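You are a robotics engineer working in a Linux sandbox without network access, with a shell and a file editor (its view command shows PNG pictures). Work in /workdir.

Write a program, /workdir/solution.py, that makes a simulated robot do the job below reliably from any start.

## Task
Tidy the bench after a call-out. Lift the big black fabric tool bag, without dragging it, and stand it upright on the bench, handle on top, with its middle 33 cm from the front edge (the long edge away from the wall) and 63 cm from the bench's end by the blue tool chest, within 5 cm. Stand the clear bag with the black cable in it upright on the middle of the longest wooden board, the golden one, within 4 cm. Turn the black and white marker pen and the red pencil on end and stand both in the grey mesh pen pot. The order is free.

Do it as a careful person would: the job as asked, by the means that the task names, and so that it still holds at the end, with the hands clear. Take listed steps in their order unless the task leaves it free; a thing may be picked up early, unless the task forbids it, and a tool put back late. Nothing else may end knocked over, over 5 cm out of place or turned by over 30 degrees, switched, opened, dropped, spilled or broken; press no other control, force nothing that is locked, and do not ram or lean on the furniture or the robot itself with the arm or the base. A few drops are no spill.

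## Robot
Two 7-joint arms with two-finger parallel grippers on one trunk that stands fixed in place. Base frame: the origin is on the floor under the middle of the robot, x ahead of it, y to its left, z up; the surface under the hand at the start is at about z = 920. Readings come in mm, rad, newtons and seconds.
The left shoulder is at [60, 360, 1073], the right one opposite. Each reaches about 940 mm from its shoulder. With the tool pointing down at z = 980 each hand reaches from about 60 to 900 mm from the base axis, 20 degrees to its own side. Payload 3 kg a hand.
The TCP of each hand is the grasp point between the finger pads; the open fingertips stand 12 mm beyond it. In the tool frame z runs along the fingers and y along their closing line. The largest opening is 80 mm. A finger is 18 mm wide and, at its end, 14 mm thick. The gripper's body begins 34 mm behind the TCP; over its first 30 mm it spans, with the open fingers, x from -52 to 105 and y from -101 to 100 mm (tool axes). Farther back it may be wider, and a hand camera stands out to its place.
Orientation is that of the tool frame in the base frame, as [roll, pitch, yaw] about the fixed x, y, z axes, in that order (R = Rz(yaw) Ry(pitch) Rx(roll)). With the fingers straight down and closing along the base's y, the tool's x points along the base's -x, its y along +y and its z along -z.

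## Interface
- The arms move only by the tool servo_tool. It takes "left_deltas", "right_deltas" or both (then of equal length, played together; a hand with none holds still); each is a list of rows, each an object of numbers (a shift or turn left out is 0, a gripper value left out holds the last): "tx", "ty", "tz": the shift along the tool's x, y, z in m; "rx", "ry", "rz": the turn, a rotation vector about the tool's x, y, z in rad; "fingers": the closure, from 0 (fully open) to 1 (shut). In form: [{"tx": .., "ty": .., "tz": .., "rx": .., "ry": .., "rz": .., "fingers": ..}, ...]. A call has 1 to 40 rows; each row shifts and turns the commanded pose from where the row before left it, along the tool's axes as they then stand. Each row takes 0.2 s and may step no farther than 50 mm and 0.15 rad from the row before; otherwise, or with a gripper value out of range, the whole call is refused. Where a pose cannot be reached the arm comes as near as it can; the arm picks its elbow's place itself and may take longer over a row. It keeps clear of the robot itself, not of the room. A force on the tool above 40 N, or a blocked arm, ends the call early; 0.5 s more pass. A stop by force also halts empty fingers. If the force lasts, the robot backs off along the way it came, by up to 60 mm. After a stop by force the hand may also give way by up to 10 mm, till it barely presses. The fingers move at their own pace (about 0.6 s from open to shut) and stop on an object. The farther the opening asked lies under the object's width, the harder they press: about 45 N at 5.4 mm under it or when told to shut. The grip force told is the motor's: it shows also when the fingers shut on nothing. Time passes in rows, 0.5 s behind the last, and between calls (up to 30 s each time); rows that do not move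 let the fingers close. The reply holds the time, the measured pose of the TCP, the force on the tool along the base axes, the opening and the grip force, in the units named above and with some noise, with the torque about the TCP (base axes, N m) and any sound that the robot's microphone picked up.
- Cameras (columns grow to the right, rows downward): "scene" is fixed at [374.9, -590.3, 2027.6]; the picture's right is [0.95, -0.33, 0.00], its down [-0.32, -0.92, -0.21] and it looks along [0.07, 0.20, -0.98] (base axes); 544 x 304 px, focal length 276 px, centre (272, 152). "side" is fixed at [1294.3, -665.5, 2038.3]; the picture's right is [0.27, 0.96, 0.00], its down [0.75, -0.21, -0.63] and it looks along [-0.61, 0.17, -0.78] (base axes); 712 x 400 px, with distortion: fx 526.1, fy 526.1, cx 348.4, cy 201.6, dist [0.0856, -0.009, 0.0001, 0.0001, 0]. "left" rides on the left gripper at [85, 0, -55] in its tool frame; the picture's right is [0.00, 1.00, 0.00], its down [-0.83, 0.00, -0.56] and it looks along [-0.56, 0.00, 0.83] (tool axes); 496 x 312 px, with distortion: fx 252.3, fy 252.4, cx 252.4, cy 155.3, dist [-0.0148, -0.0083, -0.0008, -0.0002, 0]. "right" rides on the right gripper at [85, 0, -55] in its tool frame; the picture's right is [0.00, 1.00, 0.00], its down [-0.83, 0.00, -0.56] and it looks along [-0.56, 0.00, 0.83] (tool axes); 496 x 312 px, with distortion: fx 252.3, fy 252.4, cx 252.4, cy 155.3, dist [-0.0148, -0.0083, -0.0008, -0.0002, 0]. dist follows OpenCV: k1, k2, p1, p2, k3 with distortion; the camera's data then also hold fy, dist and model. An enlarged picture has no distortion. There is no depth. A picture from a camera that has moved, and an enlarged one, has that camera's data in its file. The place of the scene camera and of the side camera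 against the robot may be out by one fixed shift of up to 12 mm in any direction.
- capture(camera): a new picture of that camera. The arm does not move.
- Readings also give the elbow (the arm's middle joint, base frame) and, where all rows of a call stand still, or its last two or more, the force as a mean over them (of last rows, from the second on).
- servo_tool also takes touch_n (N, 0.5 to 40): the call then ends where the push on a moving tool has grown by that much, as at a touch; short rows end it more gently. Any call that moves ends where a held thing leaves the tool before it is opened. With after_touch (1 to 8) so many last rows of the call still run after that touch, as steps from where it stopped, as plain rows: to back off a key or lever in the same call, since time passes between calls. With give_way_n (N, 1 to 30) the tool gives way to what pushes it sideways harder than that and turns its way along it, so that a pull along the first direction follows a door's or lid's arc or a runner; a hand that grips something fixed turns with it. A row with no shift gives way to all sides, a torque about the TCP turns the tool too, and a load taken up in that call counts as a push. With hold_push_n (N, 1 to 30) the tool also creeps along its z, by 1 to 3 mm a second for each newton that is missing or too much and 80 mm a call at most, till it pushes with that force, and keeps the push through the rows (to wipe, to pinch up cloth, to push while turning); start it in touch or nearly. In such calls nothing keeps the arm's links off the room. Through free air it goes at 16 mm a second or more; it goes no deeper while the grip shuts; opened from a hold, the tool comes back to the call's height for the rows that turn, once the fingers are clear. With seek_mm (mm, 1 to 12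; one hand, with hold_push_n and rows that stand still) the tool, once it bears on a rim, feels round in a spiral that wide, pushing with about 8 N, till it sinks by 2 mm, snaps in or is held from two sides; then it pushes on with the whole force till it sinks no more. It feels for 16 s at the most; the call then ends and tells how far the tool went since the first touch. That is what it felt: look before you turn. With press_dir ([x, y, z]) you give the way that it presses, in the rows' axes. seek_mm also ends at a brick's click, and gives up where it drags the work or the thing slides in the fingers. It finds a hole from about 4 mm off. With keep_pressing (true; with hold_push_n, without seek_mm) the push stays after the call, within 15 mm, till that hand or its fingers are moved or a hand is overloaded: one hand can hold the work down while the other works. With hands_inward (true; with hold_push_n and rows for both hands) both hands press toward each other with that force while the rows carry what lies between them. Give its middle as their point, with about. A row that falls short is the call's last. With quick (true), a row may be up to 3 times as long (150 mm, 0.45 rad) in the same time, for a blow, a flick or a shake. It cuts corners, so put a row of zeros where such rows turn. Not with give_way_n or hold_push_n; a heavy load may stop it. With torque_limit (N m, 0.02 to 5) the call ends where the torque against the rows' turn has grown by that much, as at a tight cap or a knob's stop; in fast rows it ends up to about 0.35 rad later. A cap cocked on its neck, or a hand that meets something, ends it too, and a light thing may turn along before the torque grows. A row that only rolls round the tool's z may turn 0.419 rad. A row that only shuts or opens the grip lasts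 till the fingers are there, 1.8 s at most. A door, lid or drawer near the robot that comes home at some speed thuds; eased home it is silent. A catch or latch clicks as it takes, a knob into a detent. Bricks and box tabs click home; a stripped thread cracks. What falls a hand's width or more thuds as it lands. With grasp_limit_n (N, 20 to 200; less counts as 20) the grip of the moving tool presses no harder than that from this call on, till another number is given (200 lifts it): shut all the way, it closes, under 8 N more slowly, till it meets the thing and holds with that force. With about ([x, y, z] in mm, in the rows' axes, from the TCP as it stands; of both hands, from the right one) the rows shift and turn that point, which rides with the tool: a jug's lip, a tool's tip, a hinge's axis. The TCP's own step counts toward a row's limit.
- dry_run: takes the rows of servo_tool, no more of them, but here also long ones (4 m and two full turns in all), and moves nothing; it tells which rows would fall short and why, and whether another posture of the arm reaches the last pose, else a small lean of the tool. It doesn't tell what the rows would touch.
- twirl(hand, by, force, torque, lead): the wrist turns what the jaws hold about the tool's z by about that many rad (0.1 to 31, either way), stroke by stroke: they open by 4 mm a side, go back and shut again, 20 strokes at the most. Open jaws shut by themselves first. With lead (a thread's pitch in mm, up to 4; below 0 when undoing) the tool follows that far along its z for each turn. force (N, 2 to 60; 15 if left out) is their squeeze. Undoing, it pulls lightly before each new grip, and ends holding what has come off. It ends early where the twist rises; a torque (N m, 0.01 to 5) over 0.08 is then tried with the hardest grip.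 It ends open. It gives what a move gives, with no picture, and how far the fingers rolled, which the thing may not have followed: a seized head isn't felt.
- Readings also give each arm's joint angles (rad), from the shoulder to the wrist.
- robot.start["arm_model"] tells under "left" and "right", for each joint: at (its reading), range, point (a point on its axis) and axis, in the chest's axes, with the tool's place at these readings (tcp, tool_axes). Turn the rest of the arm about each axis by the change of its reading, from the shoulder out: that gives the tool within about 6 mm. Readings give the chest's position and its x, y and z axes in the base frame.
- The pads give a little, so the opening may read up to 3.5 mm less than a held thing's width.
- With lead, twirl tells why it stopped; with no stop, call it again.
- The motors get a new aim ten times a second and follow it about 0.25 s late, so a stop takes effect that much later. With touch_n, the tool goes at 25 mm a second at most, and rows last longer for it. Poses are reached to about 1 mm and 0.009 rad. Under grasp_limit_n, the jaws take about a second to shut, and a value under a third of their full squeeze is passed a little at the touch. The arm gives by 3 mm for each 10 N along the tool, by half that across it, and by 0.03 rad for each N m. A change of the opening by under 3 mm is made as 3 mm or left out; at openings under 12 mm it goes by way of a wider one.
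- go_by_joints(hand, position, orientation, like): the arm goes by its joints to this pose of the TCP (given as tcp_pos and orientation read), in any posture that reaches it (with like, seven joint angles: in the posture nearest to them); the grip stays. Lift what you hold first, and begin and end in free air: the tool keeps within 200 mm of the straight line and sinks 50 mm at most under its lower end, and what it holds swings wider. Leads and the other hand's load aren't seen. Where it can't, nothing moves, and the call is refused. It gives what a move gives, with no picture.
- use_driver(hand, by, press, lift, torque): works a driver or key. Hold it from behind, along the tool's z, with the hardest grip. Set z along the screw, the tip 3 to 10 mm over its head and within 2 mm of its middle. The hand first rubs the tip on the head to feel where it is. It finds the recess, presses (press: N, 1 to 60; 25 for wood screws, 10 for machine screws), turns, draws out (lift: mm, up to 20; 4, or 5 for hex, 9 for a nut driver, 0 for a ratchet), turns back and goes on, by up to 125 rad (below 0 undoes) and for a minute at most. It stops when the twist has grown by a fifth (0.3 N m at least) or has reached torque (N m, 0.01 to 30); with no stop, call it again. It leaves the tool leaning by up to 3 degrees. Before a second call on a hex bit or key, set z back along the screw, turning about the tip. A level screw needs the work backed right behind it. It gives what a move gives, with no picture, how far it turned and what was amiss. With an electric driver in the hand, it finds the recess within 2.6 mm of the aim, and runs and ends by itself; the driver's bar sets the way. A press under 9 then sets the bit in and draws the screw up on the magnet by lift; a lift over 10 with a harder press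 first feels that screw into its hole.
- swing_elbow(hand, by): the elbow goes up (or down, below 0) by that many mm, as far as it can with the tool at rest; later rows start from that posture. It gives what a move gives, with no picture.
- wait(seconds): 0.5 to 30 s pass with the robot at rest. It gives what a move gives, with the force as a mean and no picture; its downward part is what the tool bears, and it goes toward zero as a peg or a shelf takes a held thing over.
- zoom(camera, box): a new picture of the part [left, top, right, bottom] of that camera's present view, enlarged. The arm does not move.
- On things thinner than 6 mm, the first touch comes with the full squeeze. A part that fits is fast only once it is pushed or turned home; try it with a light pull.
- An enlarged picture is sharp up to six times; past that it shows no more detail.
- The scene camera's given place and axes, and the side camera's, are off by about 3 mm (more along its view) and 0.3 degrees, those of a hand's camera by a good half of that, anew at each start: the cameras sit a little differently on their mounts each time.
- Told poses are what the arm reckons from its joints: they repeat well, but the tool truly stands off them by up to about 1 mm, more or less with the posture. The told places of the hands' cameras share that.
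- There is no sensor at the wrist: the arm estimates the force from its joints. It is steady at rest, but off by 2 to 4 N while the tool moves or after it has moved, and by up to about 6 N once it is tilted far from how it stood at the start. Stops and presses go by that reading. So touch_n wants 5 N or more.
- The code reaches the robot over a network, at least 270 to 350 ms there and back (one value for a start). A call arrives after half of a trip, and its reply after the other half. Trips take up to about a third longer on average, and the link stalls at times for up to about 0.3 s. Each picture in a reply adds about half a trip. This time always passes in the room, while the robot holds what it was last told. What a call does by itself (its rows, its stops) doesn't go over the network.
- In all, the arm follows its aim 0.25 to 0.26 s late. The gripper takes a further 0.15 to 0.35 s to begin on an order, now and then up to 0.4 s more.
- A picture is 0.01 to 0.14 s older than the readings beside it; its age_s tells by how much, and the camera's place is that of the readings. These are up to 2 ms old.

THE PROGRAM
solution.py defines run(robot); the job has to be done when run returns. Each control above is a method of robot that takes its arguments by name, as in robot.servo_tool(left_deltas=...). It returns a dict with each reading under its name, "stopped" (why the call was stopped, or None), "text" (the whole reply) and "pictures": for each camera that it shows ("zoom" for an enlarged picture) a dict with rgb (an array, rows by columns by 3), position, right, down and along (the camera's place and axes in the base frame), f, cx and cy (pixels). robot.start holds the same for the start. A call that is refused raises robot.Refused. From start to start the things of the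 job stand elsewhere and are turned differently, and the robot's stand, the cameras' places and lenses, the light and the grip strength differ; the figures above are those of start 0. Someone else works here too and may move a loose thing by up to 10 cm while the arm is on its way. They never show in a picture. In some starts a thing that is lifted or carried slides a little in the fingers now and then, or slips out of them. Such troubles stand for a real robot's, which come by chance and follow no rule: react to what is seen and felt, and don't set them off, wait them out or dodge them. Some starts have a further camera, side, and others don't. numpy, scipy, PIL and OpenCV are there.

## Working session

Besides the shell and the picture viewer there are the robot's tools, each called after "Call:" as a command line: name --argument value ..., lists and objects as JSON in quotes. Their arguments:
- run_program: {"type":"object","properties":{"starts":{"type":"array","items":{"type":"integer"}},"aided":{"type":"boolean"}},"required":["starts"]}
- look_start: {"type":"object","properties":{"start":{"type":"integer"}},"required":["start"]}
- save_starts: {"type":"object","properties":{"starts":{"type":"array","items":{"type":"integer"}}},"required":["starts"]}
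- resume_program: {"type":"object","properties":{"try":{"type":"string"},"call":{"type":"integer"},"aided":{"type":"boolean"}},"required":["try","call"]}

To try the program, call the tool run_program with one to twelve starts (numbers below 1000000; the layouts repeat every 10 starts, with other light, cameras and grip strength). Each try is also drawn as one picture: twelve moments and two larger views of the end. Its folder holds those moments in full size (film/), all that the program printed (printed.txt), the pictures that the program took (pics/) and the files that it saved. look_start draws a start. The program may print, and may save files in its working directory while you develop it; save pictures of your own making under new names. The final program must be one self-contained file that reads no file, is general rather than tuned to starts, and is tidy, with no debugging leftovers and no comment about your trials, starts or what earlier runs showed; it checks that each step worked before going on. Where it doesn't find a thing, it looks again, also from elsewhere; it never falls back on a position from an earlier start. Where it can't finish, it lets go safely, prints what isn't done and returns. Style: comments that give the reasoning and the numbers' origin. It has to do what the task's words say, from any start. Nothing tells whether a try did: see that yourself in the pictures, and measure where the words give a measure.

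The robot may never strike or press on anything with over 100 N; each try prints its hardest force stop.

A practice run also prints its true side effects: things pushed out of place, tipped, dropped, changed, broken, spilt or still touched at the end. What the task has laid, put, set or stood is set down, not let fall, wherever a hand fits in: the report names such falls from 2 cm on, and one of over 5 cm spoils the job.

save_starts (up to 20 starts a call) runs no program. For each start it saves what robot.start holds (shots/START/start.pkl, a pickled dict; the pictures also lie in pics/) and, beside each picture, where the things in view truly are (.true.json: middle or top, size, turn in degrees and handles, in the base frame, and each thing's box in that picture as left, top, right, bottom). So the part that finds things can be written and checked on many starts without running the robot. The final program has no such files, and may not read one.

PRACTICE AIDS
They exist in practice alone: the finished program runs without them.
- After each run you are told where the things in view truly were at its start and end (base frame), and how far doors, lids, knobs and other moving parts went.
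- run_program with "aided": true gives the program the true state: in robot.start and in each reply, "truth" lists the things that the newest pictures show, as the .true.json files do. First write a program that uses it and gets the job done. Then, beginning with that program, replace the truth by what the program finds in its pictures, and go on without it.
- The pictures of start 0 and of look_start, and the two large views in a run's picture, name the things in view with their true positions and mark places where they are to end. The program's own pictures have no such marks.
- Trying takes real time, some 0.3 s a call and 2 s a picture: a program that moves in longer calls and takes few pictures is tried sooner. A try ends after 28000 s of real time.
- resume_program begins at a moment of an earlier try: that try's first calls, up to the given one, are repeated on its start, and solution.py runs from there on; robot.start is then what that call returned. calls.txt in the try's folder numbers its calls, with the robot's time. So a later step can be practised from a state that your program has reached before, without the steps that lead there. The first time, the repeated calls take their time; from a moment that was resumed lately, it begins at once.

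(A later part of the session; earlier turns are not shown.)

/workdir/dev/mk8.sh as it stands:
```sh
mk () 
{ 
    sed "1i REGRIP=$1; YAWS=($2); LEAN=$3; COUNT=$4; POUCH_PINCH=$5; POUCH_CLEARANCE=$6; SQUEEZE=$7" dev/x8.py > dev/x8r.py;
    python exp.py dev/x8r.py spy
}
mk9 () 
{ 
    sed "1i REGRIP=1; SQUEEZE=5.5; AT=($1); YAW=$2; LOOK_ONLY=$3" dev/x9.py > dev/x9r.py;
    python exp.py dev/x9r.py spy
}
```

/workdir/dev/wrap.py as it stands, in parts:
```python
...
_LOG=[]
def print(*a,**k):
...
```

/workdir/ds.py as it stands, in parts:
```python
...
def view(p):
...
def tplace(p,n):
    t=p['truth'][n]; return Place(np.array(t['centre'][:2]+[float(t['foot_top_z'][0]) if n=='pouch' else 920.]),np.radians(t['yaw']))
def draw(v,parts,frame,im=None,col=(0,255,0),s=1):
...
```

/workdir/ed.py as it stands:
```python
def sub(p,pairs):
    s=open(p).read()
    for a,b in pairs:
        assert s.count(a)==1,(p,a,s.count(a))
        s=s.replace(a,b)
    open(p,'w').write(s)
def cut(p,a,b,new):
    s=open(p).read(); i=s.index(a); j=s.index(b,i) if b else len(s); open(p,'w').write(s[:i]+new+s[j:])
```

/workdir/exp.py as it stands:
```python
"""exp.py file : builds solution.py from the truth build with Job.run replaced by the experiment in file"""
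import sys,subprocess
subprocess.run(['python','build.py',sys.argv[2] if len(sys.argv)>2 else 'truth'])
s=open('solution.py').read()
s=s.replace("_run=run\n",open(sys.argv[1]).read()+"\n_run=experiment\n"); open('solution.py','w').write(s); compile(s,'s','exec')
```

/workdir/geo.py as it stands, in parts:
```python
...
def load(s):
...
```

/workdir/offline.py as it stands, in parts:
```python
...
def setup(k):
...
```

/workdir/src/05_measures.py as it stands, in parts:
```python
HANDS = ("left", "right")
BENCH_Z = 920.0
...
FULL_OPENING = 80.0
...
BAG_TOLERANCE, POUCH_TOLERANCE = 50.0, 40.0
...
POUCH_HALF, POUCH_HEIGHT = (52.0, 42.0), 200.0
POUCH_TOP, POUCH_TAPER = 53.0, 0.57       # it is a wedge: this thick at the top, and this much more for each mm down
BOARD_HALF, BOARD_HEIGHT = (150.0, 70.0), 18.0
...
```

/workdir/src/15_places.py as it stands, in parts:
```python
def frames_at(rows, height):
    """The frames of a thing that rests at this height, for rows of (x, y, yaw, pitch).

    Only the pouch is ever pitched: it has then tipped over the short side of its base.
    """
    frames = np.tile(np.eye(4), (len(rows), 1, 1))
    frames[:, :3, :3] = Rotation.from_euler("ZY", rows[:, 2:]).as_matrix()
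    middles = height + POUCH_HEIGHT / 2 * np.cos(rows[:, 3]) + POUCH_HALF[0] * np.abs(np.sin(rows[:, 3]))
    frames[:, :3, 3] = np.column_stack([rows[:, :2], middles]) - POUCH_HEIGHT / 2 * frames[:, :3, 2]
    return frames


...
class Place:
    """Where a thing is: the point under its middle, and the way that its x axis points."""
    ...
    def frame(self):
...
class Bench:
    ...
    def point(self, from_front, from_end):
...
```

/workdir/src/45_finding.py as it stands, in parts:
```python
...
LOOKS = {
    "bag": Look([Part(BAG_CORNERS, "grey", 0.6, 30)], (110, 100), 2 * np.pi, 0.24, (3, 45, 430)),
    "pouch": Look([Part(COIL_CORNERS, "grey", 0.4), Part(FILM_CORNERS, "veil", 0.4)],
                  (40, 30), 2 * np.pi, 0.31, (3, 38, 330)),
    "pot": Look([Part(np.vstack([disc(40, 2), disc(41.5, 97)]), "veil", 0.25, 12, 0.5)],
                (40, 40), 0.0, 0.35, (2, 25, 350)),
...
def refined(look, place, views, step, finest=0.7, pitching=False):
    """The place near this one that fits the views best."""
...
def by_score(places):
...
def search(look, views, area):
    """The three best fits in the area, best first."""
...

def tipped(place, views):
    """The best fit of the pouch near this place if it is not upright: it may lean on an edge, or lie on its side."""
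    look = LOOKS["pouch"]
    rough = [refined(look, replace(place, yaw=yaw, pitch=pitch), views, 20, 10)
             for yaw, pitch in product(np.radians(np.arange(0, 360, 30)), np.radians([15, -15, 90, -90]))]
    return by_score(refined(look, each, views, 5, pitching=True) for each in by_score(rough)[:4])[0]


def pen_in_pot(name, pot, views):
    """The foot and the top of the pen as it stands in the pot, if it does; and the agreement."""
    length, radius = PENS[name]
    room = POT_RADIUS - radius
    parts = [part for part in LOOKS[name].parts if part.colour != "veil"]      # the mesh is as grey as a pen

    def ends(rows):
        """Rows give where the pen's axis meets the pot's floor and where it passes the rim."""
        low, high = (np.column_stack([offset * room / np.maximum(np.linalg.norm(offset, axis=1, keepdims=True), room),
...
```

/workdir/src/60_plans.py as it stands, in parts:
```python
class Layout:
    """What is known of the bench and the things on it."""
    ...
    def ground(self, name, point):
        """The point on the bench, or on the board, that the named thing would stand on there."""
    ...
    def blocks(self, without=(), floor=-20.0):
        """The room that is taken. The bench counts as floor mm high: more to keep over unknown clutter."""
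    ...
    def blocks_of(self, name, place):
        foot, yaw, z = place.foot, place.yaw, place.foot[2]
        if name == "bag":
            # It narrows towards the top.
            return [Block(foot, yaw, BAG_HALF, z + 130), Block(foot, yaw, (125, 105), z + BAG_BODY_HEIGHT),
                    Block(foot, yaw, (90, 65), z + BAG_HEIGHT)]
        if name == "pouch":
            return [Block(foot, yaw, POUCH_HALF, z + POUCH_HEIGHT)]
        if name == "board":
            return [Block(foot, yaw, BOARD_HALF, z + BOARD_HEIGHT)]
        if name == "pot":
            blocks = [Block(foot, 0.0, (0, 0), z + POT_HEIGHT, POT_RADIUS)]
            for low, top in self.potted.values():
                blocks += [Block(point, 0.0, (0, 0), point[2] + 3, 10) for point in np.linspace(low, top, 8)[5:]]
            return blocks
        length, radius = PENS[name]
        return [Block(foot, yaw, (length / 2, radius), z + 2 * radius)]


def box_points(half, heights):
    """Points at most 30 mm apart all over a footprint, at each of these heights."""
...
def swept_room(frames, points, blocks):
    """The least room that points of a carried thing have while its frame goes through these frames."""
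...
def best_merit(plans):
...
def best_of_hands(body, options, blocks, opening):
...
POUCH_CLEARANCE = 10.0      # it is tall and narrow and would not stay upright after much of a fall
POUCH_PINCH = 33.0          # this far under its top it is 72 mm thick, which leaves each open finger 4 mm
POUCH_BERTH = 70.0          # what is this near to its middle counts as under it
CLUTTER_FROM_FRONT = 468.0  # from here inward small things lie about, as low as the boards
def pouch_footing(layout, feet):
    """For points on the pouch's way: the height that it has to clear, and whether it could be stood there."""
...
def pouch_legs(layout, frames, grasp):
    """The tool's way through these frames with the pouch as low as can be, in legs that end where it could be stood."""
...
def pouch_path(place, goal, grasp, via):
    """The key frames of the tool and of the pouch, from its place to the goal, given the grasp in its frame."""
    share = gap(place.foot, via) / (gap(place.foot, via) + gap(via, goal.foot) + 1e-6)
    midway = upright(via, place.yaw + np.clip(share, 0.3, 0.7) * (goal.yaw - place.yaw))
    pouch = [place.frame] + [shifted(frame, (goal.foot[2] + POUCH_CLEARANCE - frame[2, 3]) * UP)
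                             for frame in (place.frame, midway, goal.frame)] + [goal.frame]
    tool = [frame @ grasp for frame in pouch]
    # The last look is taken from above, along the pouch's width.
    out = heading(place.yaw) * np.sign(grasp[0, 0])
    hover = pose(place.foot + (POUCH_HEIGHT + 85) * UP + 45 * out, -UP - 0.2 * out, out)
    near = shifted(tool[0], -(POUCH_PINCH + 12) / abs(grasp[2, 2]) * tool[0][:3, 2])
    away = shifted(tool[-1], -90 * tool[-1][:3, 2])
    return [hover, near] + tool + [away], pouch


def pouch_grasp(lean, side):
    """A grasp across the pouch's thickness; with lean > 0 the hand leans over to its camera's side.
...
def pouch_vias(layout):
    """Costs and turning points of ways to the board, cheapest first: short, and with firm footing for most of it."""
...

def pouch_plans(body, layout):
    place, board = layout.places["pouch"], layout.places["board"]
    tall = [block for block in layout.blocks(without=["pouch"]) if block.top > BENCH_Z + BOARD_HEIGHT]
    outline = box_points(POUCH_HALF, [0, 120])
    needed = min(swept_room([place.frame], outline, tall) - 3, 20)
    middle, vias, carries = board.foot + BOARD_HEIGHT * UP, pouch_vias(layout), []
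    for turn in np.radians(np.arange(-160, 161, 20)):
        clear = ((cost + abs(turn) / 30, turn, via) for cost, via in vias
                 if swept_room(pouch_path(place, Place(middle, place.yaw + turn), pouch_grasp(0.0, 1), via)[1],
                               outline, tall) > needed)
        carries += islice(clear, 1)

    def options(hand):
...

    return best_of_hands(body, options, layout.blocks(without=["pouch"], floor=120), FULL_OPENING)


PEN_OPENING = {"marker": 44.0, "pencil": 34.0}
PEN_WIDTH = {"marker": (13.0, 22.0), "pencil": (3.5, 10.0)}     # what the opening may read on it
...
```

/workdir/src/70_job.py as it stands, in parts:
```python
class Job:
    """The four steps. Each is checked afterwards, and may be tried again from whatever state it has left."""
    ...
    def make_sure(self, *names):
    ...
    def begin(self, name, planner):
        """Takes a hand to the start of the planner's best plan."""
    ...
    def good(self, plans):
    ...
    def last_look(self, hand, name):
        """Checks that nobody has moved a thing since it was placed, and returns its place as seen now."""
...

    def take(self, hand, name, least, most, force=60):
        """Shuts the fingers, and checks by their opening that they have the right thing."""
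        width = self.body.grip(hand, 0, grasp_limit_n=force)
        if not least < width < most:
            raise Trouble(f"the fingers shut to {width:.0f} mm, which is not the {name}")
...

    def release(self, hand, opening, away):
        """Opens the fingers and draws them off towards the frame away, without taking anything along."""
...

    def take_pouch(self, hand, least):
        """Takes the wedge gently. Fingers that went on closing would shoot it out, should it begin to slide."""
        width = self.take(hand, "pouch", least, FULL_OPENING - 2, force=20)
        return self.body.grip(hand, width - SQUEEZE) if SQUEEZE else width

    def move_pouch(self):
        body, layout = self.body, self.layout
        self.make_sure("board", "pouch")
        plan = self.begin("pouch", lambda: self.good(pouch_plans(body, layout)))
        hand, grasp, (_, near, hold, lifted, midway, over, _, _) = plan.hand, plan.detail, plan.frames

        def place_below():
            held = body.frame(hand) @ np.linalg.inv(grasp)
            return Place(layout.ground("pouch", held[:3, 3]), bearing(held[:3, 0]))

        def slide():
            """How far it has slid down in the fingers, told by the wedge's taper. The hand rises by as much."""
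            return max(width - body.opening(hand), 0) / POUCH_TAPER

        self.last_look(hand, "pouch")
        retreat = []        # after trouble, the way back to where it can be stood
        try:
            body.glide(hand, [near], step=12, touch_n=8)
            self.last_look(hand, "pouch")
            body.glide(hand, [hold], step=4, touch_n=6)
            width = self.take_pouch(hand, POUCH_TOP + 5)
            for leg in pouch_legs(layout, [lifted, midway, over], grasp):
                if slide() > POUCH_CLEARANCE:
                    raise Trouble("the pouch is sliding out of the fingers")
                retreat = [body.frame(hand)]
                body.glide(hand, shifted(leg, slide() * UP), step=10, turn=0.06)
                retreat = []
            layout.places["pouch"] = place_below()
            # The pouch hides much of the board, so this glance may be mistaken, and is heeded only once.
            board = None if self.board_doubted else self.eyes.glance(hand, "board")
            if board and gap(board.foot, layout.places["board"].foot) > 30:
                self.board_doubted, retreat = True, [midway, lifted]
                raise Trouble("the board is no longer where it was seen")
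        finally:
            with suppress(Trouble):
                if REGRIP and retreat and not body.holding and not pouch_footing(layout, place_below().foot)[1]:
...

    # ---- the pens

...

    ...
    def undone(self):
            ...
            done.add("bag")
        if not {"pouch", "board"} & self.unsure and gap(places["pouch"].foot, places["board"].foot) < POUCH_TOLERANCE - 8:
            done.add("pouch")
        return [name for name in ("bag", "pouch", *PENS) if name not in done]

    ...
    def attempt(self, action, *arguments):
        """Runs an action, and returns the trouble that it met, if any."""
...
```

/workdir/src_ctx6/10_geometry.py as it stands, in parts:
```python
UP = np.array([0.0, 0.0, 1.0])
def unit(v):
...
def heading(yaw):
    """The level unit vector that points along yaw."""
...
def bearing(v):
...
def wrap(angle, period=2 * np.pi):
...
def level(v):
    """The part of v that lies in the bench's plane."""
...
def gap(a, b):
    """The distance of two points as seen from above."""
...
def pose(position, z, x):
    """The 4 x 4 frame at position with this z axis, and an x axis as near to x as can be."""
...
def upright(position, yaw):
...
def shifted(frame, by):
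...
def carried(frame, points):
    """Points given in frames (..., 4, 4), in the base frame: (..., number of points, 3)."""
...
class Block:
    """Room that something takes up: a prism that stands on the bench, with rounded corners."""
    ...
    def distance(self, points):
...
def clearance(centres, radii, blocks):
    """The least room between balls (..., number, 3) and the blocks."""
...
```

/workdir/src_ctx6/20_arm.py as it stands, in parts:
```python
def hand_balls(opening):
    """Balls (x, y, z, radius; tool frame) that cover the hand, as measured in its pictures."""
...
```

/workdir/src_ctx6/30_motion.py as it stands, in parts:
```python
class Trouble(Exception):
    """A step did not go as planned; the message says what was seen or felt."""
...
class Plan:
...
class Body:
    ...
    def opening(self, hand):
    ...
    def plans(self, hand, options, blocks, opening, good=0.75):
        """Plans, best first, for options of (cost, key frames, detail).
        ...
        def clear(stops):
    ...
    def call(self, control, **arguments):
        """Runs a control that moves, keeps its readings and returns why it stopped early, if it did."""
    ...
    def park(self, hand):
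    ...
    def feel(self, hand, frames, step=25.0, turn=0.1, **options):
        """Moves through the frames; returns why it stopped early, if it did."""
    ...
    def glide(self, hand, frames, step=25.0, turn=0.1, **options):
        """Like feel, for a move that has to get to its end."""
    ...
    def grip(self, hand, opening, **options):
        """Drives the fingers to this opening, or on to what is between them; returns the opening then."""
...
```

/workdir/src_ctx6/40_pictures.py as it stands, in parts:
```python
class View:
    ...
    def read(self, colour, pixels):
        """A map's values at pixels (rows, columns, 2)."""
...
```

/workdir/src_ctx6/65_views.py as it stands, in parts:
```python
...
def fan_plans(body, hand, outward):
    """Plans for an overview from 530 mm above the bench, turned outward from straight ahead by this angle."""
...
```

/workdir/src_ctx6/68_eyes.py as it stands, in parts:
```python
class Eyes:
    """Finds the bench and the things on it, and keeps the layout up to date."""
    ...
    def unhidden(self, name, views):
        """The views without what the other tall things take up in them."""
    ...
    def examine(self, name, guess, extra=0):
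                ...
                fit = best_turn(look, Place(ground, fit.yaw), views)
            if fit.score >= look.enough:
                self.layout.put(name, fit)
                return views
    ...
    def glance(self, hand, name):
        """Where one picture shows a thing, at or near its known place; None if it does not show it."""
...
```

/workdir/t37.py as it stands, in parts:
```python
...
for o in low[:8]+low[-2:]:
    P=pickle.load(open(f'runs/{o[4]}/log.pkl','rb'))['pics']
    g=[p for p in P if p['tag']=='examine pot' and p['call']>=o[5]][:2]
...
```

```bash
cd /workdir && python - <<'EOF'
from ed import *
cut('src/70_job.py',"    def take_pouch(self, hand, least):","    # ---- the pens",'''    def take_pouch(self, hand, least):
        """Takes the wedge gently. The fingers stop just under its thickness: if they went on, they would shoot it out."""
        width = self.take(hand, "pouch", least, FULL_OPENING - 2, opening=least - POUCH_SQUEEZE, force=20)
        return self.body.grip(hand, width - POUCH_SQUEEZE)

    def move_pouch(self):
        body, layout = self.body, self.layout
        self.make_sure("board", "pouch")
        plan = self.begin("pouch", lambda: self.good(pouch_plans(body, layout)))
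        hand, grasp, (_, near, hold, *righting, lifted, midway, over, _, _) = plan.hand, plan.detail, plan.frames

        def place_below():
            held = body.frame(hand) @ np.linalg.inv(grasp)
            return Place(layout.ground("pouch", held[:3, 3]), bearing(held[:3, 0]))

        def slide():
            """How far it has slid down in the fingers, told by the wedge's taper. The hand rises by as much."""
            return max(width - body.opening(hand), 0) / POUCH_TAPER

        self.last_look(hand, "pouch")
        retreat = []        # after trouble, the way back to where it can be stood
        try:
            body.glide(hand, [near], step=12, touch_n=8)
            self.last_look(hand, "pouch")
            body.glide(hand, [hold], step=4, touch_n=6)
            width = self.take_pouch(hand, POUCH_TOP + 5)
            if righting:
                body.glide(hand, righting, step=8, turn=0.05)
            for leg in pouch_legs(layout, [lifted, midway, over], grasp):
                if slide() > POUCH_CLEARANCE / 2:
                    raise Trouble("the pouch is sliding out of the fingers")
                retreat = [body.frame(hand)]
                body.glide(hand, shifted(leg, slide() * UP), step=10, turn=0.06)
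                retreat = []
            layout.places["pouch"] = place_below()
            # The pouch hides much of the board, so this glance may be mistaken, and is heeded only once.
            board = None if self.board_doubted else self.eyes.glance(hand, "board")
            if board and gap(board.foot, layout.places["board"].foot) > 30:
                self.board_doubted, retreat = True, [midway, lifted]
                raise Trouble("the board is no longer where it was seen")
        finally:
            with suppress(Trouble):
                if retreat and not body.holding and not pouch_footing(layout, place_below().foot)[1]:
                    # If it has not dropped all the way, it rests on an edge, and would topple if it were let go.
                    self.take_pouch(hand, width - POUCH_TAPER * (BOARD_HEIGHT + 3))
                    retreat = shifted(np.array([body.frame(hand)] + retreat), slide() * UP)
                if body.holding:
                    body.feel(hand, retreat, step=10, turn=0.06)
                    body.feel(hand, [shifted(place_below().frame @ grasp, -6 * UP)], step=1.5, touch_n=5)
            layout.places["pouch"], frame = place_below(), body.frame(hand)
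            self.release(hand, FULL_OPENING, shifted(frame, -90 * frame[:3, 2]))

''')
sub('src/70_job.py',[('''    def take(self, hand, name, least, most, force=60):
        """Shuts the fingers, and checks by their opening that they have the right thing."""
        width = self.body.grip(hand, 0, grasp_limit_n=force)
''','''    def take(self, hand, name, least, most, opening=0, force=60):
        """Shuts the fingers, and checks by their opening that they have the right thing."""
        width = self.body.grip(hand, opening, grasp_limit_n=force)
'''),
('''        if not {"pouch", "board"} & self.unsure and gap(places["pouch"].foot, places["board"].foot) < POUCH_TOLERANCE - 8:
''','''        if (not {"pouch", "board"} & self.unsure and not places["pouch"].pitch
                and gap(places["pouch"].foot, places["board"].foot) < POUCH_TOLERANCE - 8):
''')])
sub('src/60_plans.py',[("POUCH_BERTH = 70.0 ","POUCH_SQUEEZE = 4.5         # this much under its thickness gives the full grip, and follows a slide of 8 mm\nPOUCH_BERTH = 70.0 ")])
sub('src/68_eyes.py',[('''            if fit.score >= look.enough:
''','''            if name == "pouch":
                fit = upright_or_tipped(fit, views)
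            if fit.score >= look.enough:
''')])
cut('src/45_finding.py','def tipped(place, views):','def pen_in_pot(','''def upright_or_tipped(place, views):
    """The upright pouch's place; or, if that fits clearly better, one where it leans on an edge or lies on its side."""
    look = LOOKS["pouch"]
    rough = [refined(look, replace(place, yaw=yaw, pitch=pitch), views, 20, 10)
             for yaw, pitch in product(np.radians(np.arange(0, 360, 30)), np.radians([15, -15, 90, -90]))]
    best = by_score(refined(look, each, views, 5, pitching=True) for each in by_score(rough)[:4])[0]
    return best if abs(best.pitch) > 0.1 and best.score > place.score + 0.04 else place


''')
EOF
cat > t38.py <<'EOF'
"""false pitch on upright pouches"""
from ds import *
import itertools
for r in sorted(glob.glob('runs/'+sys.argv[1]+'/log.pkl')):
    L=pickle.load(open(r,'rb')); P=L['pics']; groups=[]
    for i,p in enumerate(P):
        if p['tag']=='examine pouch' and p['camera'] in HANDS:
            if groups and groups[-1][-1][0]==i-1 and len(groups[-1])<3: groups[-1].append((i,p))
            else: groups.append([(i,p)])
    out=[]
    for g in groups[:int(sys.argv[2])]:
        ps=[dict(p,rgb=cv2.imdecode(p['png'],1)) for _,p in g]; t=ps[-1]['truth']['pouch']
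        lay=Layout()
        for n in ('bag','pot'): lay.places[n]=tplace(ps[-1],n)
        e=Eyes.__new__(Eyes); e.layout=lay
        vs=e.unhidden('pouch',[view(p) for p in ps]); look=LOOKS['pouch']
        tp=Place(np.array(t['centre'][:2]+[920. if t['foot_top_z'][0]<930 else 938.]),np.radians(t['yaw']))
        f=search(look,vs,tp.surroundings)
        if not f: out.append('none'); continue
        f=f[0]; t0=time.time()
        b=upright_or_tipped(replace(f,score=-1),vs)
        out.append(f"t{t['tilt']} n{len(vs)} {f.score:.2f}/{b.score:.2f} p{np.degrees(b.pitch):.0f} e{gap(b.foot,tp.foot):.0f} {time.time()-t0:.0f}s")
    print(r[5:-8],' | '.join(out),flush=True)
EOF
(python t38.py '021_*' 3 > /tmp/a.txt &  python t38.py '017_start[39]*' 5 > /tmp/b.txt; wait); cat /tmp/a.txt /tmp/b.txt
```

```text
021_start14 t0 n3 0.42/-1.00 p0 e3 3s | t0 n3 0.48/-1.00 p0 e2 4s | t0 n3 0.48/-1.00 p0 e2 4s
021_start27 t0 n3 0.48/-1.00 p0 e1 4s | t0 n3 0.55/-1.00 p0 e2 4s | t0 n3 0.55/-1.00 p0 e1 4s
021_start33 t0 n3 0.52/-1.00 p0 e2 3s | t0 n3 0.54/-1.00 p0 e3 2s | t0 n3 0.53/-1.00 p0 e2 2s
021_start40 t0 n3 0.57/-1.00 p0 e2 2s | t0 n3 0.54/-1.00 p0 e1 3s | t0 n3 0.58/-1.00 p0 e2 3s
021_start41 t0 n3 0.48/-1.00 p0 e1 3s | t0 n3 0.54/-1.00 p0 e2 3s | t0 n3 0.49/-1.00 p0 e2 3s
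021_start42 t0 n3 0.42/-1.00 p0 e2 2s | t0 n3 0.46/-1.00 p0 e1 3s | t0 n3 0.53/-1.00 p0 e0 2s
021_start46 t0 n3 0.48/-1.00 p0 e3 3s | t0 n3 0.45/-1.00 p0 e3 3s | t0 n3 0.49/-1.00 p0 e3 3s
021_start49 t0 n3 0.53/-1.00 p0 e4 2s | t0 n3 0.54/-1.00 p0 e6 3s | t0 n3 0.49/-1.00 p0 e3 2s
021_start5 t0 n3 0.55/-1.00 p0 e2 2s | t0 n3 0.52/-1.00 p0 e2 2s | t0 n3 0.49/-1.00 p0 e1 3s
021_start8 t0 n3 0.43/-1.00 p0 e3 3s | t0 n3 0.53/-1.00 p0 e1 2s | t0 n3 0.47/-1.00 p0 e1 2s
017_start3 t0 n3 0.53/-1.00 p0 e4 3s | t0 n3 0.47/-1.00 p0 e3 2s | t0 n3 0.51/-1.00 p0 e3 2s
017_start30 t0 n3 0.52/-1.00 p0 e3 4s | t0 n3 0.54/-1.00 p0 e3 2s | t0 n3 0.50/-1.00 p0 e3 2s
017_start33 t0 n3 0.52/-1.00 p0 e2 3s | t11 n3 0.29/0.51 p11 e3 3s | t11 n3 0.29/0.51 p11 e3 3s | t11 n1 0.32/0.39 p12 e2 1s | t11 n3 0.31/0.51 p11 e2 3s
017_start9 t0 n3 0.53/-1.00 p0 e4 3s | t90 n3 0.15/0.29 p89 e21 4s | t90 n3 0.15/0.29 p90 e18 3s | t90 n1 0.26/-1.00 p0 e14 1s | none
```

```bash
cd /workdir && python - <<'EOF'
from ed import *
sub('src/60_plans.py',[('''    pouch = [place.frame] + [shifted(frame, (goal.foot[2] + POUCH_CLEARANCE - frame[2, 3]) * UP)
                             for frame in (place.frame, midway, goal.frame)] + [goal.frame]
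''','''    # If it lies on its side it is first raised on end; if it only leans, lifting it is enough.
    righting = [shifted(replace(place, pitch=pitch).frame, POUCH_CLEARANCE * UP)
                for pitch in np.linspace(place.pitch, 0, int(abs(place.pitch) / 0.5) + 1)[1:]]
    carrying = [shifted(frame, (goal.foot[2] + POUCH_CLEARANCE - frame[2, 3]) * UP)
                for frame in (upright(place.foot, place.yaw), midway, goal.frame)]
    pouch = [place.frame] + righting + carrying + [goal.frame]
'''),
('''layout.blocks(without=["pouch"], floor=120), FULL_OPENING)''','''layout.blocks(without=["pouch"], floor=120 * np.cos(place.pitch)), FULL_OPENING)'''),
('''            return [Block(foot, yaw, POUCH_HALF, z + POUCH_HEIGHT)]
''','''            reach = POUCH_HEIGHT / 2 * abs(np.sin(place.pitch))
            return [Block(foot, yaw, (POUCH_HALF[0] + reach, POUCH_HALF[1]), z + POUCH_HEIGHT)]
''')])
EOF
cat t31.py; cat > t39.py <<'EOF'
"""plans for tipped pouches"""
from offline import *
rng=np.random.default_rng(int(sys.argv[1]))
for k in range(int(sys.argv[1]),10,2):
    b,L=setup(k); be=L.bench; L.places['bag']=Place(be.point(314,646),bearing(be.inward))
    p0=max(pouch_plans(b,L),key=lambda p:p.merit); g=p0.detail; out=[]
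    legs=pouch_legs(L,list(p0.frames[3:6]),g); way=np.concatenate(legs)@np.linalg.inv(g)
    i=np.argmin(np.abs(L.blocks_of('board',L.places['board'])[0].distance(level(way[:,:3,3])+920*UP)-20)); f=way[i]
    x=f[:3,0]; s=-np.sign(x@be.inward)
    for pitch,back in ((0.24,24),(0.24,24),(np.pi/2,130),(np.pi/2,130),(np.pi/2,130)):
        yaw=bearing(x)+rng.normal(0,0.3); L.places['pouch']=Place(level(f[:3,3])+920*UP+s*back*heading(yaw),yaw,s*pitch)
        t=time.time(); ps=pouch_plans(b,L); out.append(f"{best_merit(ps):.2f} {time.time()-t:.0f}s")
    print(k,p0.hand,f"{p0.merit:.2f} x.inward {abs(x@be.inward):.2f}",out,flush=True)
EOF
(python t39.py 0 > /tmp/a.txt &  python t39.py 1 > /tmp/b.txt; wait); cat /tmp/a.txt /tmp/b.txt
```

```text
from offline import *
for k in range(10):
    b,L=setup(k); L.places['bag']=Place(L.bench.point(314,646),bearing(L.bench.inward))
    t=time.time(); P=pouch_plans(b,L); t=time.time()-t
    p=P[0]; B=L.bench; legs=pouch_legs(L,list(p.frames[3:6]),p.detail)
    f=lambda F:(lambda c:f"({B.depth(c):.0f},{(c-B.corner)@B.along:.0f},{c[2]-920:.0f})")((F@np.linalg.inv(p.detail))[:3,3])
    print(k,p.hand,round(p.merit,2),'lean',round(np.degrees(np.arcsin(p.detail[0,2]))),'keys',*[f(F) for F in p.frames[3:6]],'legs',[len(l) for l in legs],'long',[(f(l[0]),f(l[-1])) for l in legs if len(l)>3],f'{t:.1f}s')
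0 right 0.98 x.inward 0.44 ['0.98 1s', '0.98 1s', '-inf 1s', '-inf 1s', '-inf 1s']
2 left 0.88 x.inward 0.37 ['0.93 1s', '0.94 1s', '-inf 6s', '-inf 6s', '-inf 6s']
4 left 0.85 x.inward 1.00 ['0.85 3s', '0.85 4s', '-inf 7s', '-inf 7s', '-inf 7s']
6 left 0.81 x.inward 0.47 ['0.32 4s', '0.23 4s', '-inf 6s', '-inf 6s', '-inf 1s']
8 right 0.45 x.inward 0.82 ['0.35 4s', '0.32 4s', '-inf 1s', '-inf 1s', '-inf 1s']
1 left 0.93 x.inward 1.00 ['0.93 4s', '0.93 4s', '-inf 1s', '-inf 1s', '-inf 1s']
3 left 0.85 x.inward 1.00 ['0.85 1s', '0.85 1s', '-inf 1s', '-inf 1s', '-inf 1s']
5 right 0.85 x.inward 1.00 ['0.85 2s', '0.85 2s', '-inf 7s', '-inf 6s', '-inf 6s']
7 right 0.98 x.inward 0.95 ['0.98 1s', '0.98 1s', '-inf 2s', '-inf 2s', '-inf 2s']
9 right 0.88 x.inward 0.81 ['0.89 4s', '0.89 3s', '-inf 1s', '-inf 1s', '-inf 1s']
```

```bash
cd /workdir && cat > dev/x10.py <<'EOF'
def experiment(robot):
    job=Job(robot); L,body=job.layout,job.body; h='left'; rng=np.random.default_rng()
    robot.capture(camera='scene'); robot.capture(camera=h)
    globals()['print']=lambda *a:_LOG.append(' '.join(map(str,a)))
    def true(n):
        t=robot.T[n]; return Place(np.array(t['centre'][:2]+[round(t['foot_top_z'][0]/18-920/18)*18+920.]),np.radians(t['yaw']))
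    b=robot.T['bench wing top']; ex=heading(np.radians(b['yaw']+90)); al=np.cross(ex,UP)
    L.bench=Bench(np.array(b['top'])-485*ex-630*al,ex,al)
    for n in LOOKS: L.places[n]=true(n)
    for hand in HANDS: body.parking[hand]=fan_plans(body,hand,np.radians(75))[0].first
    body.parked.add('right')
    board=L.places['board']; job.unsure=set(); job.board_doubted=True
    edge=lambda p: L.blocks_of('board',board)[0].distance(level(p)+920*UP) if L.blocks_of('board',board)[0].distance(level(p)+920*UP)>0 else L.blocks_of('board',board)[0].distance(level(p)+800*UP)
    S={}
    def begin(name,planner):
        place=true('pouch'); place.foot[:2]+=rng.normal(0,1.0,2); L.places['pouch']=place
        back=edge(place.foot)<85; yaw=place.yaw+wrap(rng.uniform(*YAWS)-place.yaw,np.pi)
        goal=Place(board.foot-175*ex+rng.uniform(0,50)*al,yaw) if back else Place(board.foot+18*UP-25*ex+rng.uniform(-10,20)*al,place.yaw if abs(wrap(place.yaw,np.pi))<0.8 else yaw)
        side=1 if heading(place.yaw)@body.frame(h)[:3,0]>0 else -1
        grasp=pouch_grasp(np.radians(25),side); fr=np.array(pouch_path(place,goal,grasp,(place.foot+goal.foot)/2)[0])
        body.feel(h,[shifted(fr[1],20*UP)]); S.update(back=back,grasp=grasp,drop=None if back else rng.uniform(*ZONE))
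        return Plan(h,fr,None,None,1,grasp)
    glide=body.glide
    def dropping(hand,frames,step=25.0,turn=0.1,**o):
        if S.get('drop') is not None and body.holding and step==10:
            rows=body.rows(hand,frames,step,turn); f=body.frame(hand); w=body.opening(hand)
            for k,r in enumerate(rows):
                m=np.eye(4); m[:3,3]=[1000*r[a] for a in('tx','ty','tz')]; m[:3,:3]=Rotation.from_rotvec([r[a] for a in('rx','ry','rz')]).as_matrix(); f=f@m
                if edge((f@np.linalg.inv(S['grasp']))[:3,3])<S['drop'] and 1<k<len(rows)-1:
                    rows[k-1]['fingers']=1-(w+3.5)/80; rows[k+1]['fingers']=1-(w-4.5)/80; S['drop']=None
                    body.holding=None; body.call('servo_tool',left_deltas=rows[:k+2]); t=robot.T['pouch']
                    S['mimic']=f"m e{edge(np.array(t['centre'])):.0f} t{t['tilt']} z{t['foot_top_z'][0]-920:.0f}"
                    raise Trouble('mimic')
        return glide(hand,frames,step,turn,**o)
    body.glide=dropping
    real=job.begin,job.last_look
    for k in range(COUNT):
        n0=robot.n; S.clear(); t=robot.T['pouch']
        if t['tilt']>5:
            job.begin,job.last_look=real; job.unsure.add('pouch'); body.tried=[]; S['mimic']='RECOVER'
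        else: job.begin,job.last_look=begin,lambda *a:None
        tr=job.attempt(job.move_pouch); t=robot.T['pouch']
        if S.get('mimic')=='RECOVER': body.parked.discard('right'); body.park('right'); body.begin(lambda: body.plans(h,[(0,[pose(np.array([680,60,1230.]),-UP+0.3*ex,heading(2.5))],None)],[],80))
        elif tr is None and t['tilt']<4: continue
        rows=[(n,T['pouch']) for n,w,st,rd,T in robot.calls if n>n0 and st and 'left the' in st]
        builtins.print('B' if S.get('back') else '',S.get('mimic',''),*[f"c{n} e{edge(np.array(p['centre'])):.0f} t{p['tilt']}" for n,p in rows],'' if rows or str(tr)=='mimic' else str(tr)[-20:],f"> e{edge(np.array(t['centre'])):.0f} t{t['tilt']} h{t['foot_top_z'][1]-920:.0f}",end='; ')
        if 'short' in str(tr) or t['tilt']>45 or isinstance(tr,NoWay): break
EOF
mk10(){ sed "1i YAWS=($1); ZONE=($2); COUNT=$3" dev/x10.py > dev/x10r.py; python exp.py dev/x10r.py spy; }; declare -f mk10 >> dev/mk8.sh; mk10 "-0.7,0.0" "-15,60" 40
```

```text
1918 lines
```

Call:
resume_program --try "021_start46" --call 113 --aided true

```text
start 46: the program ran to its end; ended at 671 s after 198 calls; force stops 0; side effects: cable bag tipped; picture: runs/029_start46/film.png
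truly, at the start (base frame, mm): packed tool bag middle [502.0, 155.0, 1042.0], turned -94.0 degrees; bench wing top top [720.0, 380.0, 920.0], turned -90.0 degrees; bagged cable middle [597.0, -109.0, 1020.0], turned -104.0 degrees; oak sign board middle [834.0, 100.0, 929.0], turned -85.0 degrees; marker pen middle [283.0, -219.0, 929.0], turned -22.0 degrees; pen pot middle [358.0, -103.0, 969.0], turned 146.0 degrees; pencil middle [307.0, 189.0, 924.0], turned 70.0 degrees; maple plaque middle [790.0, 380.0, 929.0], turned -90.0 degrees; bench brush middle [685.0, 640.0, 959.0], turned -88.0 degrees; sponge middle [575.0, 615.0, 936.0]
truly, at the end (base frame, mm): packed tool bag middle [545.0, 368.0, 1042.0], turned -89.0 degrees; bench wing top top [720.0, 380.0, 920.0], turned -90.0 degrees; bagged cable middle [571.0, 98.0, 972.0], turned 3.0 degrees; oak sign board middle [834.0, 100.0, 929.0], turned -85.0 degrees; marker pen middle [283.0, -219.0, 929.0], turned -22.0 degrees; pen pot middle [358.0, -103.0, 969.0], turned 146.0 degrees; pencil middle [307.0, 189.0, 924.0], turned 70.0 degrees; straight router bit middle [790.0, -175.0, 955.0], turned -90.0 degrees; v groove router bit middle [820.0, -175.0, 953.0], turned -90.0 degrees; spare collet middle [710.0, -180.0, 929.0], turned -90.0 degrees; ball nose router bit middle [850.0, -175.0, 952.0], turned -90.0 degrees; cutter block middle [820.0, -175.0, 934.0], turned 0.0 degrees; pine offcut middle [970.0, -125.0, 947.0], turned -105.0 degrees; engraved shop sign middle [1010.0, 60.0, 929.0], turned -93.0 degrees
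truly, parts that move: spray bottle trigger turns from 0 (shut) to 20 (open) degrees: -0 at the start, -0 to -0 on the way, -0 at the end
  c9 e155 t0  > e155 t0 h200;  m e59 t13 z0  > e58 t13 h217;  RECOVER None > e-65 t0 h218;  m e59 t12 z0  > e58 t12 h217;  RECOVER c97 e87 t0  > e87 t0 h200;  m e44 t16 z-1  > e44 t16 h220;  RECOVER c134 e-17 t0  > e50 t14 h219;  RECOVER c163 e63 t11  > e64 t12 h217;  RECOVER c192 e67 t30  > e192 t90 h104;
```

```bash
cd /workdir && python - <<'EOF'
from ed import *
cut('src/60_plans.py','def pouch_plans(body, layout):','PEN_OPENING = ','''def pouch_carries(layout, middle):
    """Cost, turn and turning point of the ways that take the pouch to this point, clear of the tall things."""
    place, vias, carries = layout.places["pouch"], pouch_vias(layout), []
    tall = [block for block in layout.blocks(without=["pouch"]) if block.top > BENCH_Z + BOARD_HEIGHT]
    outline = box_points(POUCH_HALF, [0, 120])
    needed = min(swept_room([place.frame], outline, tall) - 3, 20)
    for turn in np.radians(np.arange(-160, 161, 20)):
        clear = ((cost + abs(turn) / 30, turn, via) for cost, via in vias
                 if swept_room(pouch_path(place, Place(middle, place.yaw + turn), pouch_grasp(0.0, 1), via)[1],
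                               outline, tall) > needed)
        carries += islice(clear, 1)
    return carries


def pouch_plans(body, layout):
    """Plans for taking the pouch to the board; or, if it lies on its side, for standing it up where it is."""
    place = layout.places["pouch"]
    if abs(place.pitch) > 1:
        middle, floor, carries = place.foot, 0, [(0.0, turn, place.foot) for turn in np.radians([0, 40, -40])]
    else:
        middle, floor = layout.places["board"].foot + BOARD_HEIGHT * UP, 120
        carries = pouch_carries(layout, middle)

    def options(hand):
        found = []
        # For more reach the hand may lean, and stop a little short of the board's middle.
        homeward = unit(level(body.arms[hand].shoulder - middle))
        for (cost, turn, via), short, lean, side in product(carries, (0, 15), (0, 15, 25, 35, 42, -15, -25), (1, -1)):
            goal, grasp = Place(middle + short * homeward, place.yaw + turn), pouch_grasp(np.radians(lean), side)
            found.append((cost + short / 100 + (lean / 70) ** 2 + 0.05 * (lean < 0),
                          pouch_path(place, goal, grasp, via)[0], grasp))
        return found

    return best_of_hands(body, options, layout.blocks(without=["pouch"], floor=floor), FULL_OPENING)


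''')
EOF
sed -i 's/((0.24,24),(0.24,24),(np.pi\/2,130)/((np.pi\/2,130),(np.pi\/2,130)/; s/out.append(f"{best_merit(ps):.2f} {time.time()-t:.0f}s")/out.append(f"{best_merit(ps):.2f} "+(ps[0].hand[0]+f"{np.degrees(np.arcsin(ps[0].detail[0,2])):.0f}" if ps else ""))/' t39.py
(python t39.py 0 > /tmp/a.txt &  python t39.py 1 > /tmp/b.txt; wait); cat /tmp/a.txt /tmp/b.txt
```

```text
0 right 0.98 x.inward 0.44 ['-inf ', '-inf ', '-inf ', '-inf ']
2 left 0.88 x.inward 0.37 ['-inf ', '-inf ', '-inf ', '-inf ']
4 left 0.85 x.inward 1.00 ['-inf ', '-inf ', '-inf ', '-inf ']
6 left 0.81 x.inward 0.47 ['-inf ', '-inf ', '-inf ', '-inf ']
8 right 0.45 x.inward 0.82 ['-inf ', '-inf ', '-inf ', '-inf ']
1 left 0.93 x.inward 1.00 ['-inf ', '-inf ', '-inf ', '-inf ']
3 left 0.85 x.inward 1.00 ['-inf ', '-inf ', '-inf ', '-inf ']
5 right 0.85 x.inward 1.00 ['-inf ', '-inf ', '-inf ', '-inf ']
7 right 0.98 x.inward 0.95 ['-inf ', '-inf ', '-inf ', '0.50 r35']
9 right 0.88 x.inward 0.81 ['-inf ', '0.08 r25', '-inf ', '-0.03 r25']
```

```bash
cd /workdir && cat > t40.py <<'EOF'
from offline import *
for k in (0,1,3,4,8):
    b,L=setup(k); be=L.bench; L.places['bag']=Place(be.point(314,646),bearing(be.inward))
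    p0=max(pouch_plans(b,L),key=lambda p:p.merit); g=p0.detail
    legs=pouch_legs(L,list(p0.frames[3:6]),g); way=np.concatenate(legs)@np.linalg.inv(g)
    i=np.argmin(np.abs(L.blocks_of('board',L.places['board'])[0].distance(level(way[:,:3,3])+920*UP)-20)); f=way[i]
    x=f[:3,0]; s=-np.sign(x@be.inward); yaw=bearing(x); pl=L.places['pouch']=Place(level(f[:3,3])+920*UP+s*130*heading(yaw),yaw,s*np.pi/2)
    print(k,'foot',pl.foot.round(),'top dir',pl.frame[:3,2].round(2),p0.hand)
    for lean in (25,42):
        gr=pouch_grasp(np.radians(lean),-s); fr=np.array(pouch_path(pl,Place(pl.foot,pl.yaw),gr,pl.foot)[0])
        balls=hand_balls(80); cl=[clearance(carried(fr,balls[:,:3]),balls[:,3],[bl]).min().round() for bl in L.blocks(without=['pouch'],floor=0)]
        print('  ',lean,'clear',cl,[ (h,[round(best_merit(b.plans(h,[(0,fr[a:c],None)],L.blocks(without=['pouch'],floor=0),80)),2) for a,c in((0,3),(1,3),(1,4),(1,5),(1,6),(5,11))]) for h in HANDS])
EOF
python t40.py 2>&1 | sed 's/np.float64//g'
```

```text
0 foot [ 594. -443.  920.] top dir [-0.44  0.9   0.  ] right
   25 clear [(15.0), (220.0), (-76.0), (-124.0), (-102.0), (64.0), (228.0), (339.0), (219.0)] [('left', [-inf, -inf, -inf, -inf, -inf, -inf]), ('right', [-inf, -inf, -inf, -inf, -inf, (0.96)])]
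   42 clear [(41.0), (194.0), (-48.0), (-83.0), (-76.0), (69.0), (217.0), (342.0), (224.0)] [('left', [-inf, -inf, -inf, -inf, -inf, -inf]), ('right', [-inf, -inf, -inf, -inf, -inf, (0.96)])]
1 foot [572.  98. 920.] top dir [-1.   -0.03  0.  ] left
   25 clear [(15.0), (243.0), (139.0), (158.0), (197.0), (165.0), (-48.0), (70.0), (185.0)] [('left', [-inf, -inf, -inf, -inf, -inf, (0.95)]), ('right', [-inf, -inf, -inf, -inf, -inf, -inf])]
   42 clear [(41.0), (193.0), (139.0), (157.0), (196.0), (140.0), (-34.0), (81.0), (211.0)] [('left', [-inf, -inf, -inf, -inf, -inf, -inf]), ('right', [-inf, -inf, -inf, -inf, -inf, -inf])]
3 foot [669. 318. 920.] top dir [-1.    0.02  0.  ] left
   25 clear [(15.0), (246.0), (113.0), (136.0), (176.0), (166.0), (-15.0), (94.0), (102.0)] [('left', [-inf, -inf, -inf, -inf, -inf, -inf]), ('right', [-inf, -inf, -inf, -inf, -inf, -inf])]
   42 clear [(41.0), (195.0), (113.0), (136.0), (176.0), (141.0), (-10.0), (120.0), (139.0)] [('left', [-inf, -inf, -inf, -inf, -inf, -inf]), ('right', [-inf, -inf, -inf, -inf, -inf, -inf])]
4 foot [515. -11. 920.] top dir [-1.    0.05  0.  ] left
   25 clear [(15.0), (400.0), (263.0), (269.0), (309.0), (164.0), (-18.0), (-2.0), (94.0)] [('left', [-inf, -inf, -inf, -inf, -inf, (0.95)]), ('right', [-inf, -inf, -inf, -inf, -inf, (0.95)])]
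   42 clear [(41.0), (328.0), (264.0), (270.0), (309.0), (139.0), (-12.0), (24.0), (105.0)] [('left', [-inf, -inf, -inf, -inf, -inf, -inf]), ('right', [-inf, -inf, -inf, -inf, -inf, -inf])]
8 foot [ 694. -153.  920.] top dir [-0.82 -0.58  0.  ] right
   25 clear [(15.0), (248.0), (212.0), (209.0), (239.0), (165.0), (52.0), (58.0), (430.0)] [('left', [-inf, -inf, -inf, -inf, -inf, -inf]), ('right', [-inf, (0.57), -inf, -inf, -inf, -inf])]
   42 clear [(41.0), (208.0), (203.0), (185.0), (207.0), (140.0), (52.0), (76.0), (433.0)] [('left', [-inf, (0.86), -inf, -inf, -inf, -inf]), ('right', [-inf, (0.95), (0.14), (0.14), -inf, -inf])]
```

```bash
cd /workdir && python - <<'EOF'
from ed import *
old=open('src_ctx6/60_plans.py').read()
cut('src/60_plans.py','def pouch_carries(','PEN_OPENING = ',old[old.index('def pouch_plans('):old.index('PEN_OPENING = ')])
cut('src/60_plans.py',"    # If it lies on its side it is first raised","    tool = [frame @ grasp for frame in pouch]",'''    pouch = [place.frame] + [shifted(frame, (goal.foot[2] + POUCH_CLEARANCE - frame[2, 3]) * UP)
                             for frame in (upright(place.foot, place.yaw), midway, goal.frame)] + [goal.frame]
''')
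sub('src/70_job.py',[("hold, *righting, lifted","hold, lifted"),('''            if righting:
                body.glide(hand, righting, step=8, turn=0.05)
''',''),
('''        if (not {"pouch", "board"} & self.unsure and not places["pouch"].pitch
                and gap(places["pouch"].foot, places["board"].foot) < POUCH_TOLERANCE - 8):
''','''        if not {"pouch", "board"} & self.unsure and gap(places["pouch"].foot, places["board"].foot) < POUCH_TOLERANCE - 8:
''')])
cut('src/45_finding.py','def upright_or_tipped(','def pen_in_pot(','''def upright_or_leaning(place, views):
    """The pouch's upright place; or, if that fits clearly better, one where it leans, half on some edge."""
    look = LOOKS["pouch"]
    rough = [refined(look, replace(place, yaw=yaw, pitch=pitch), views, 12, 6)
             for yaw, pitch in product(np.radians(np.arange(0, 360, 30)), (0.25, -0.25))]
    best = by_score(refined(look, each, views, 5, pitching=True) for each in by_score(rough)[:4])[0]
    return best if 0.1 < abs(best.pitch) < 0.5 and best.score > place.score + 0.04 else place


''')
sub('src/68_eyes.py',[("upright_or_tipped","upright_or_leaning")])
sub('src/15_places.py',[("Only the pouch is ever pitched: it has then tipped over the short side of its base.","Only the pouch is ever pitched: it then stands on a short side of its base.")])
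EOF
sed -i 's/upright_or_tipped/upright_or_leaning/' t38.py; python t38.py '017_start33' 5; python t38.py '029_*' 8; python lg.py 029_start46 188 198 left pouch | cut -c1-230; grep -v "^  ~" runs/029_start46/full.txt | cut -c1-140 | head -60
```

```text
017_start33 t0 n3 0.52/-1.00 p0 e2 1s | t11 n3 0.29/0.51 p11 e3 1s | t11 n3 0.29/0.51 p11 e3 1s | t11 n1 0.32/0.39 p13 e2 0s | t11 n3 0.31/0.51 p11 e2 1s
029_start46 t13 n3 0.29/0.47 p-13 e2 1s | t12 n3 0.31/0.50 p-11 e1 1s | t16 n3 0.30/0.51 p-16 e3 1s | t14 n3 0.30/0.50 p-13 e3 1s | t12 n3 0.32/0.48 p-11 e1 1s
188 capture left 650.0 [658.4, 121.8, 1149.1] [-180.   36.  162.] F [3.5, -0.4, 1.2] T [0.08, 0.45, -0.02] w 79.9 0.1 ([699.0, 109.0, 1028.0], -18.0, 12, [920.0, 1137.0]) 
189 servo_tool 654.8 [686.1, 112.5, 1108.7] [-180.   36.  162.] F [1.6, -1.3, 0.0] T [0.15, 0.19, -0.09] w 79.9 0.0 ([699.0, 109.0, 1028.0], -18.0, 12, [920.0, 1137.0]) 
190 servo_tool 656.5 [685.7, 112.0, 1109.2] [-180.   36.  162.] F [2.4, -1.5, -0.3] T [0.22, 0.15, -0.1] w 72.4 18.1 ([699.0, 109.0, 1028.0], -18.0, 12, [920.0, 1137.0]) 
191 servo_tool 657.5 [685.7, 112.0, 1109.2] [-180.   36.  162.] F [2.4, -1.4, -0.3] T [0.19, 0.16, -0.12] w 72.4 18.4 ([699.0, 109.0, 1028.0], -18.0, 12, [920.0, 1137.0]) 
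192 servo_tool 661.0 [777.1, 105.4, 1130.6] [180.  25. 162.] F [2.1, -1.7, 0.9] T [0.09, 0.44, -0.1] w 67.7 0.0 ([696.0, 106.0, 1031.0], 3.0, 30, [919.0, 1144.0]) STOP
193 servo_tool 663.2 [777.1, 105.4, 1130.9] [180.  25. 162.] F [2.2, -2.1, -0.4] T [0.12, 0.35, -0.06] w 54.9 0.1 ([695.0, 106.0, 1031.0], 3.0, 31, [919.0, 1144.0]) 
194 servo_tool 664.6 [777.1, 105.4, 1131.0] [180.  25. 162.] F [2.3, -2.0, -0.3] T [0.12, 0.34, -0.05] w 79.9 0.0 ([695.0, 106.0, 1031.0], 3.0, 31, [919.0, 1144.0]) 
195 servo_tool 666.9 [763.3, 109.4, 1161.7] [180.  25. 162.] F [3.0, -0.3, -1.1] T [0.04, 0.23, -0.2] w 79.9 0.1 ([571.0, 98.0, 972.0], 3.0, 90, [920.0, 1024.0]) 
196 servo_tool 668.7 [740.8, 117.7, 1213.0] [180.  25. 162.] F [2.9, -1.6, -0.5] T [0.14, 0.32, -0.02] w 79.9 0.0 ([571.0, 98.0, 972.0], 3.0, 90, [920.0, 1024.0]) 
197 go_by_joints 669.7 [740.8, 117.5, 1213.0] [180.  25. 162.] F [2.9, -1.7, -0.4] T [0.15, 0.34, 0.01] w 79.9 0.1 ([571.0, 98.0, 972.0], 3.0, 90, [920.0, 1024.0]) 
198 go_by_joints 671.2 [679.9, 60.0, 1230.3] [169.  13. 141.] F [1.9, 0.3, 0.7] T [0.09, 0.17, -0.13] w 79.9 0.1 ([571.0, 98.0, 972.0], 3.0, 90, [920.0, 1024.0]) 
  c6 take pouch left w=72.7 F=19.8
  ! call 9 servo_tool stopped: stopped in row 3 (left hand): the held thing left the tool; the commanded pose is now the measured one
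Trouble: it has slipped out of the fingers
  c16 take pouch left w=72.9 F=19.6
Trouble: mimic
  c30 examine pouch guess[33,-5,-31° s1.00] -> ok [-1,-2,-5° s0.47] n=3
  c37 begin pouch left  merit 0.85 t=342
  c38 glance pouch [-2,-3,-0° s0.48]
  c40 glance pouch [-6,-2,0° s0.41]
  c42 take pouch left w=72.4 F=19.6
  c57 take pouch left w=72.9 F=19.7
  c68 take pouch left w=72.7 F=19.8
Trouble: mimic
  c84 examine pouch guess[29,-6,-20° s1.00] -> ok [0,-2,-1° s0.50] n=3
  c90 begin pouch left  merit 0.85 t=456
  c91 glance pouch [-2,-2,2° s0.48]
  c93 glance pouch [-1,-3,-2° s0.42]
  c95 take pouch left w=72.9 F=19.7
  ! call 97 servo_tool stopped: stopped in row 7 (left hand): the held thing left the tool; the commanded pose is now the measured one
Trouble: it has slipped out of the fingers
  c107 take pouch left w=72.4 F=19.1
Trouble: mimic
  c121 examine pouch guess[40,-2,6° s1.00] -> ok [-0,-2,-2° s0.51] n=3
  c127 begin pouch left  merit 0.82 t=531
  c128 glance pouch [-2,-2,1° s0.50]
  c130 glance pouch [-2,-2,-1° s0.44]
  c132 take pouch left w=72.4 F=18.9
  ! call 134 servo_tool stopped: stopped in row 15 (left hand): the held thing left the tool; the commanded pose is now the measured one
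  c135 take pouch left w=66.4 F=17.5
Trouble: it has slipped out of the fingers
  c152 examine pouch guess[31,-2,-1° s1.00] -> ok [-1,-2,-5° s0.50] n=3
  c156 begin pouch left  merit 0.84 t=590
  c157 glance pouch [-2,-2,-0° s0.47]
  c159 glance pouch [-6,-1,0° s0.42]
  c161 take pouch left w=72.7 F=19.5
  ! call 163 servo_tool stopped: stopped in row 9 (left hand): the held thing left the tool; the commanded pose is now the measured one
Trouble: it has slipped out of the fingers
  c179 examine pouch guess[52,6,14° s1.00] -> ok [-0,-1,-0° s0.48] n=3
  c185 begin pouch left  merit 0.83 t=646
  c186 glance pouch [-2,-2,2° s0.48]
  c188 glance pouch [-5,-2,-0° s0.44]
  c190 take pouch left w=72.4 F=18.1
  ! call 192 servo_tool stopped: stopped in row 14 (left hand): the held thing left the tool; the commanded pose is now the measured one
Trouble: it has slipped out of the fingers
```

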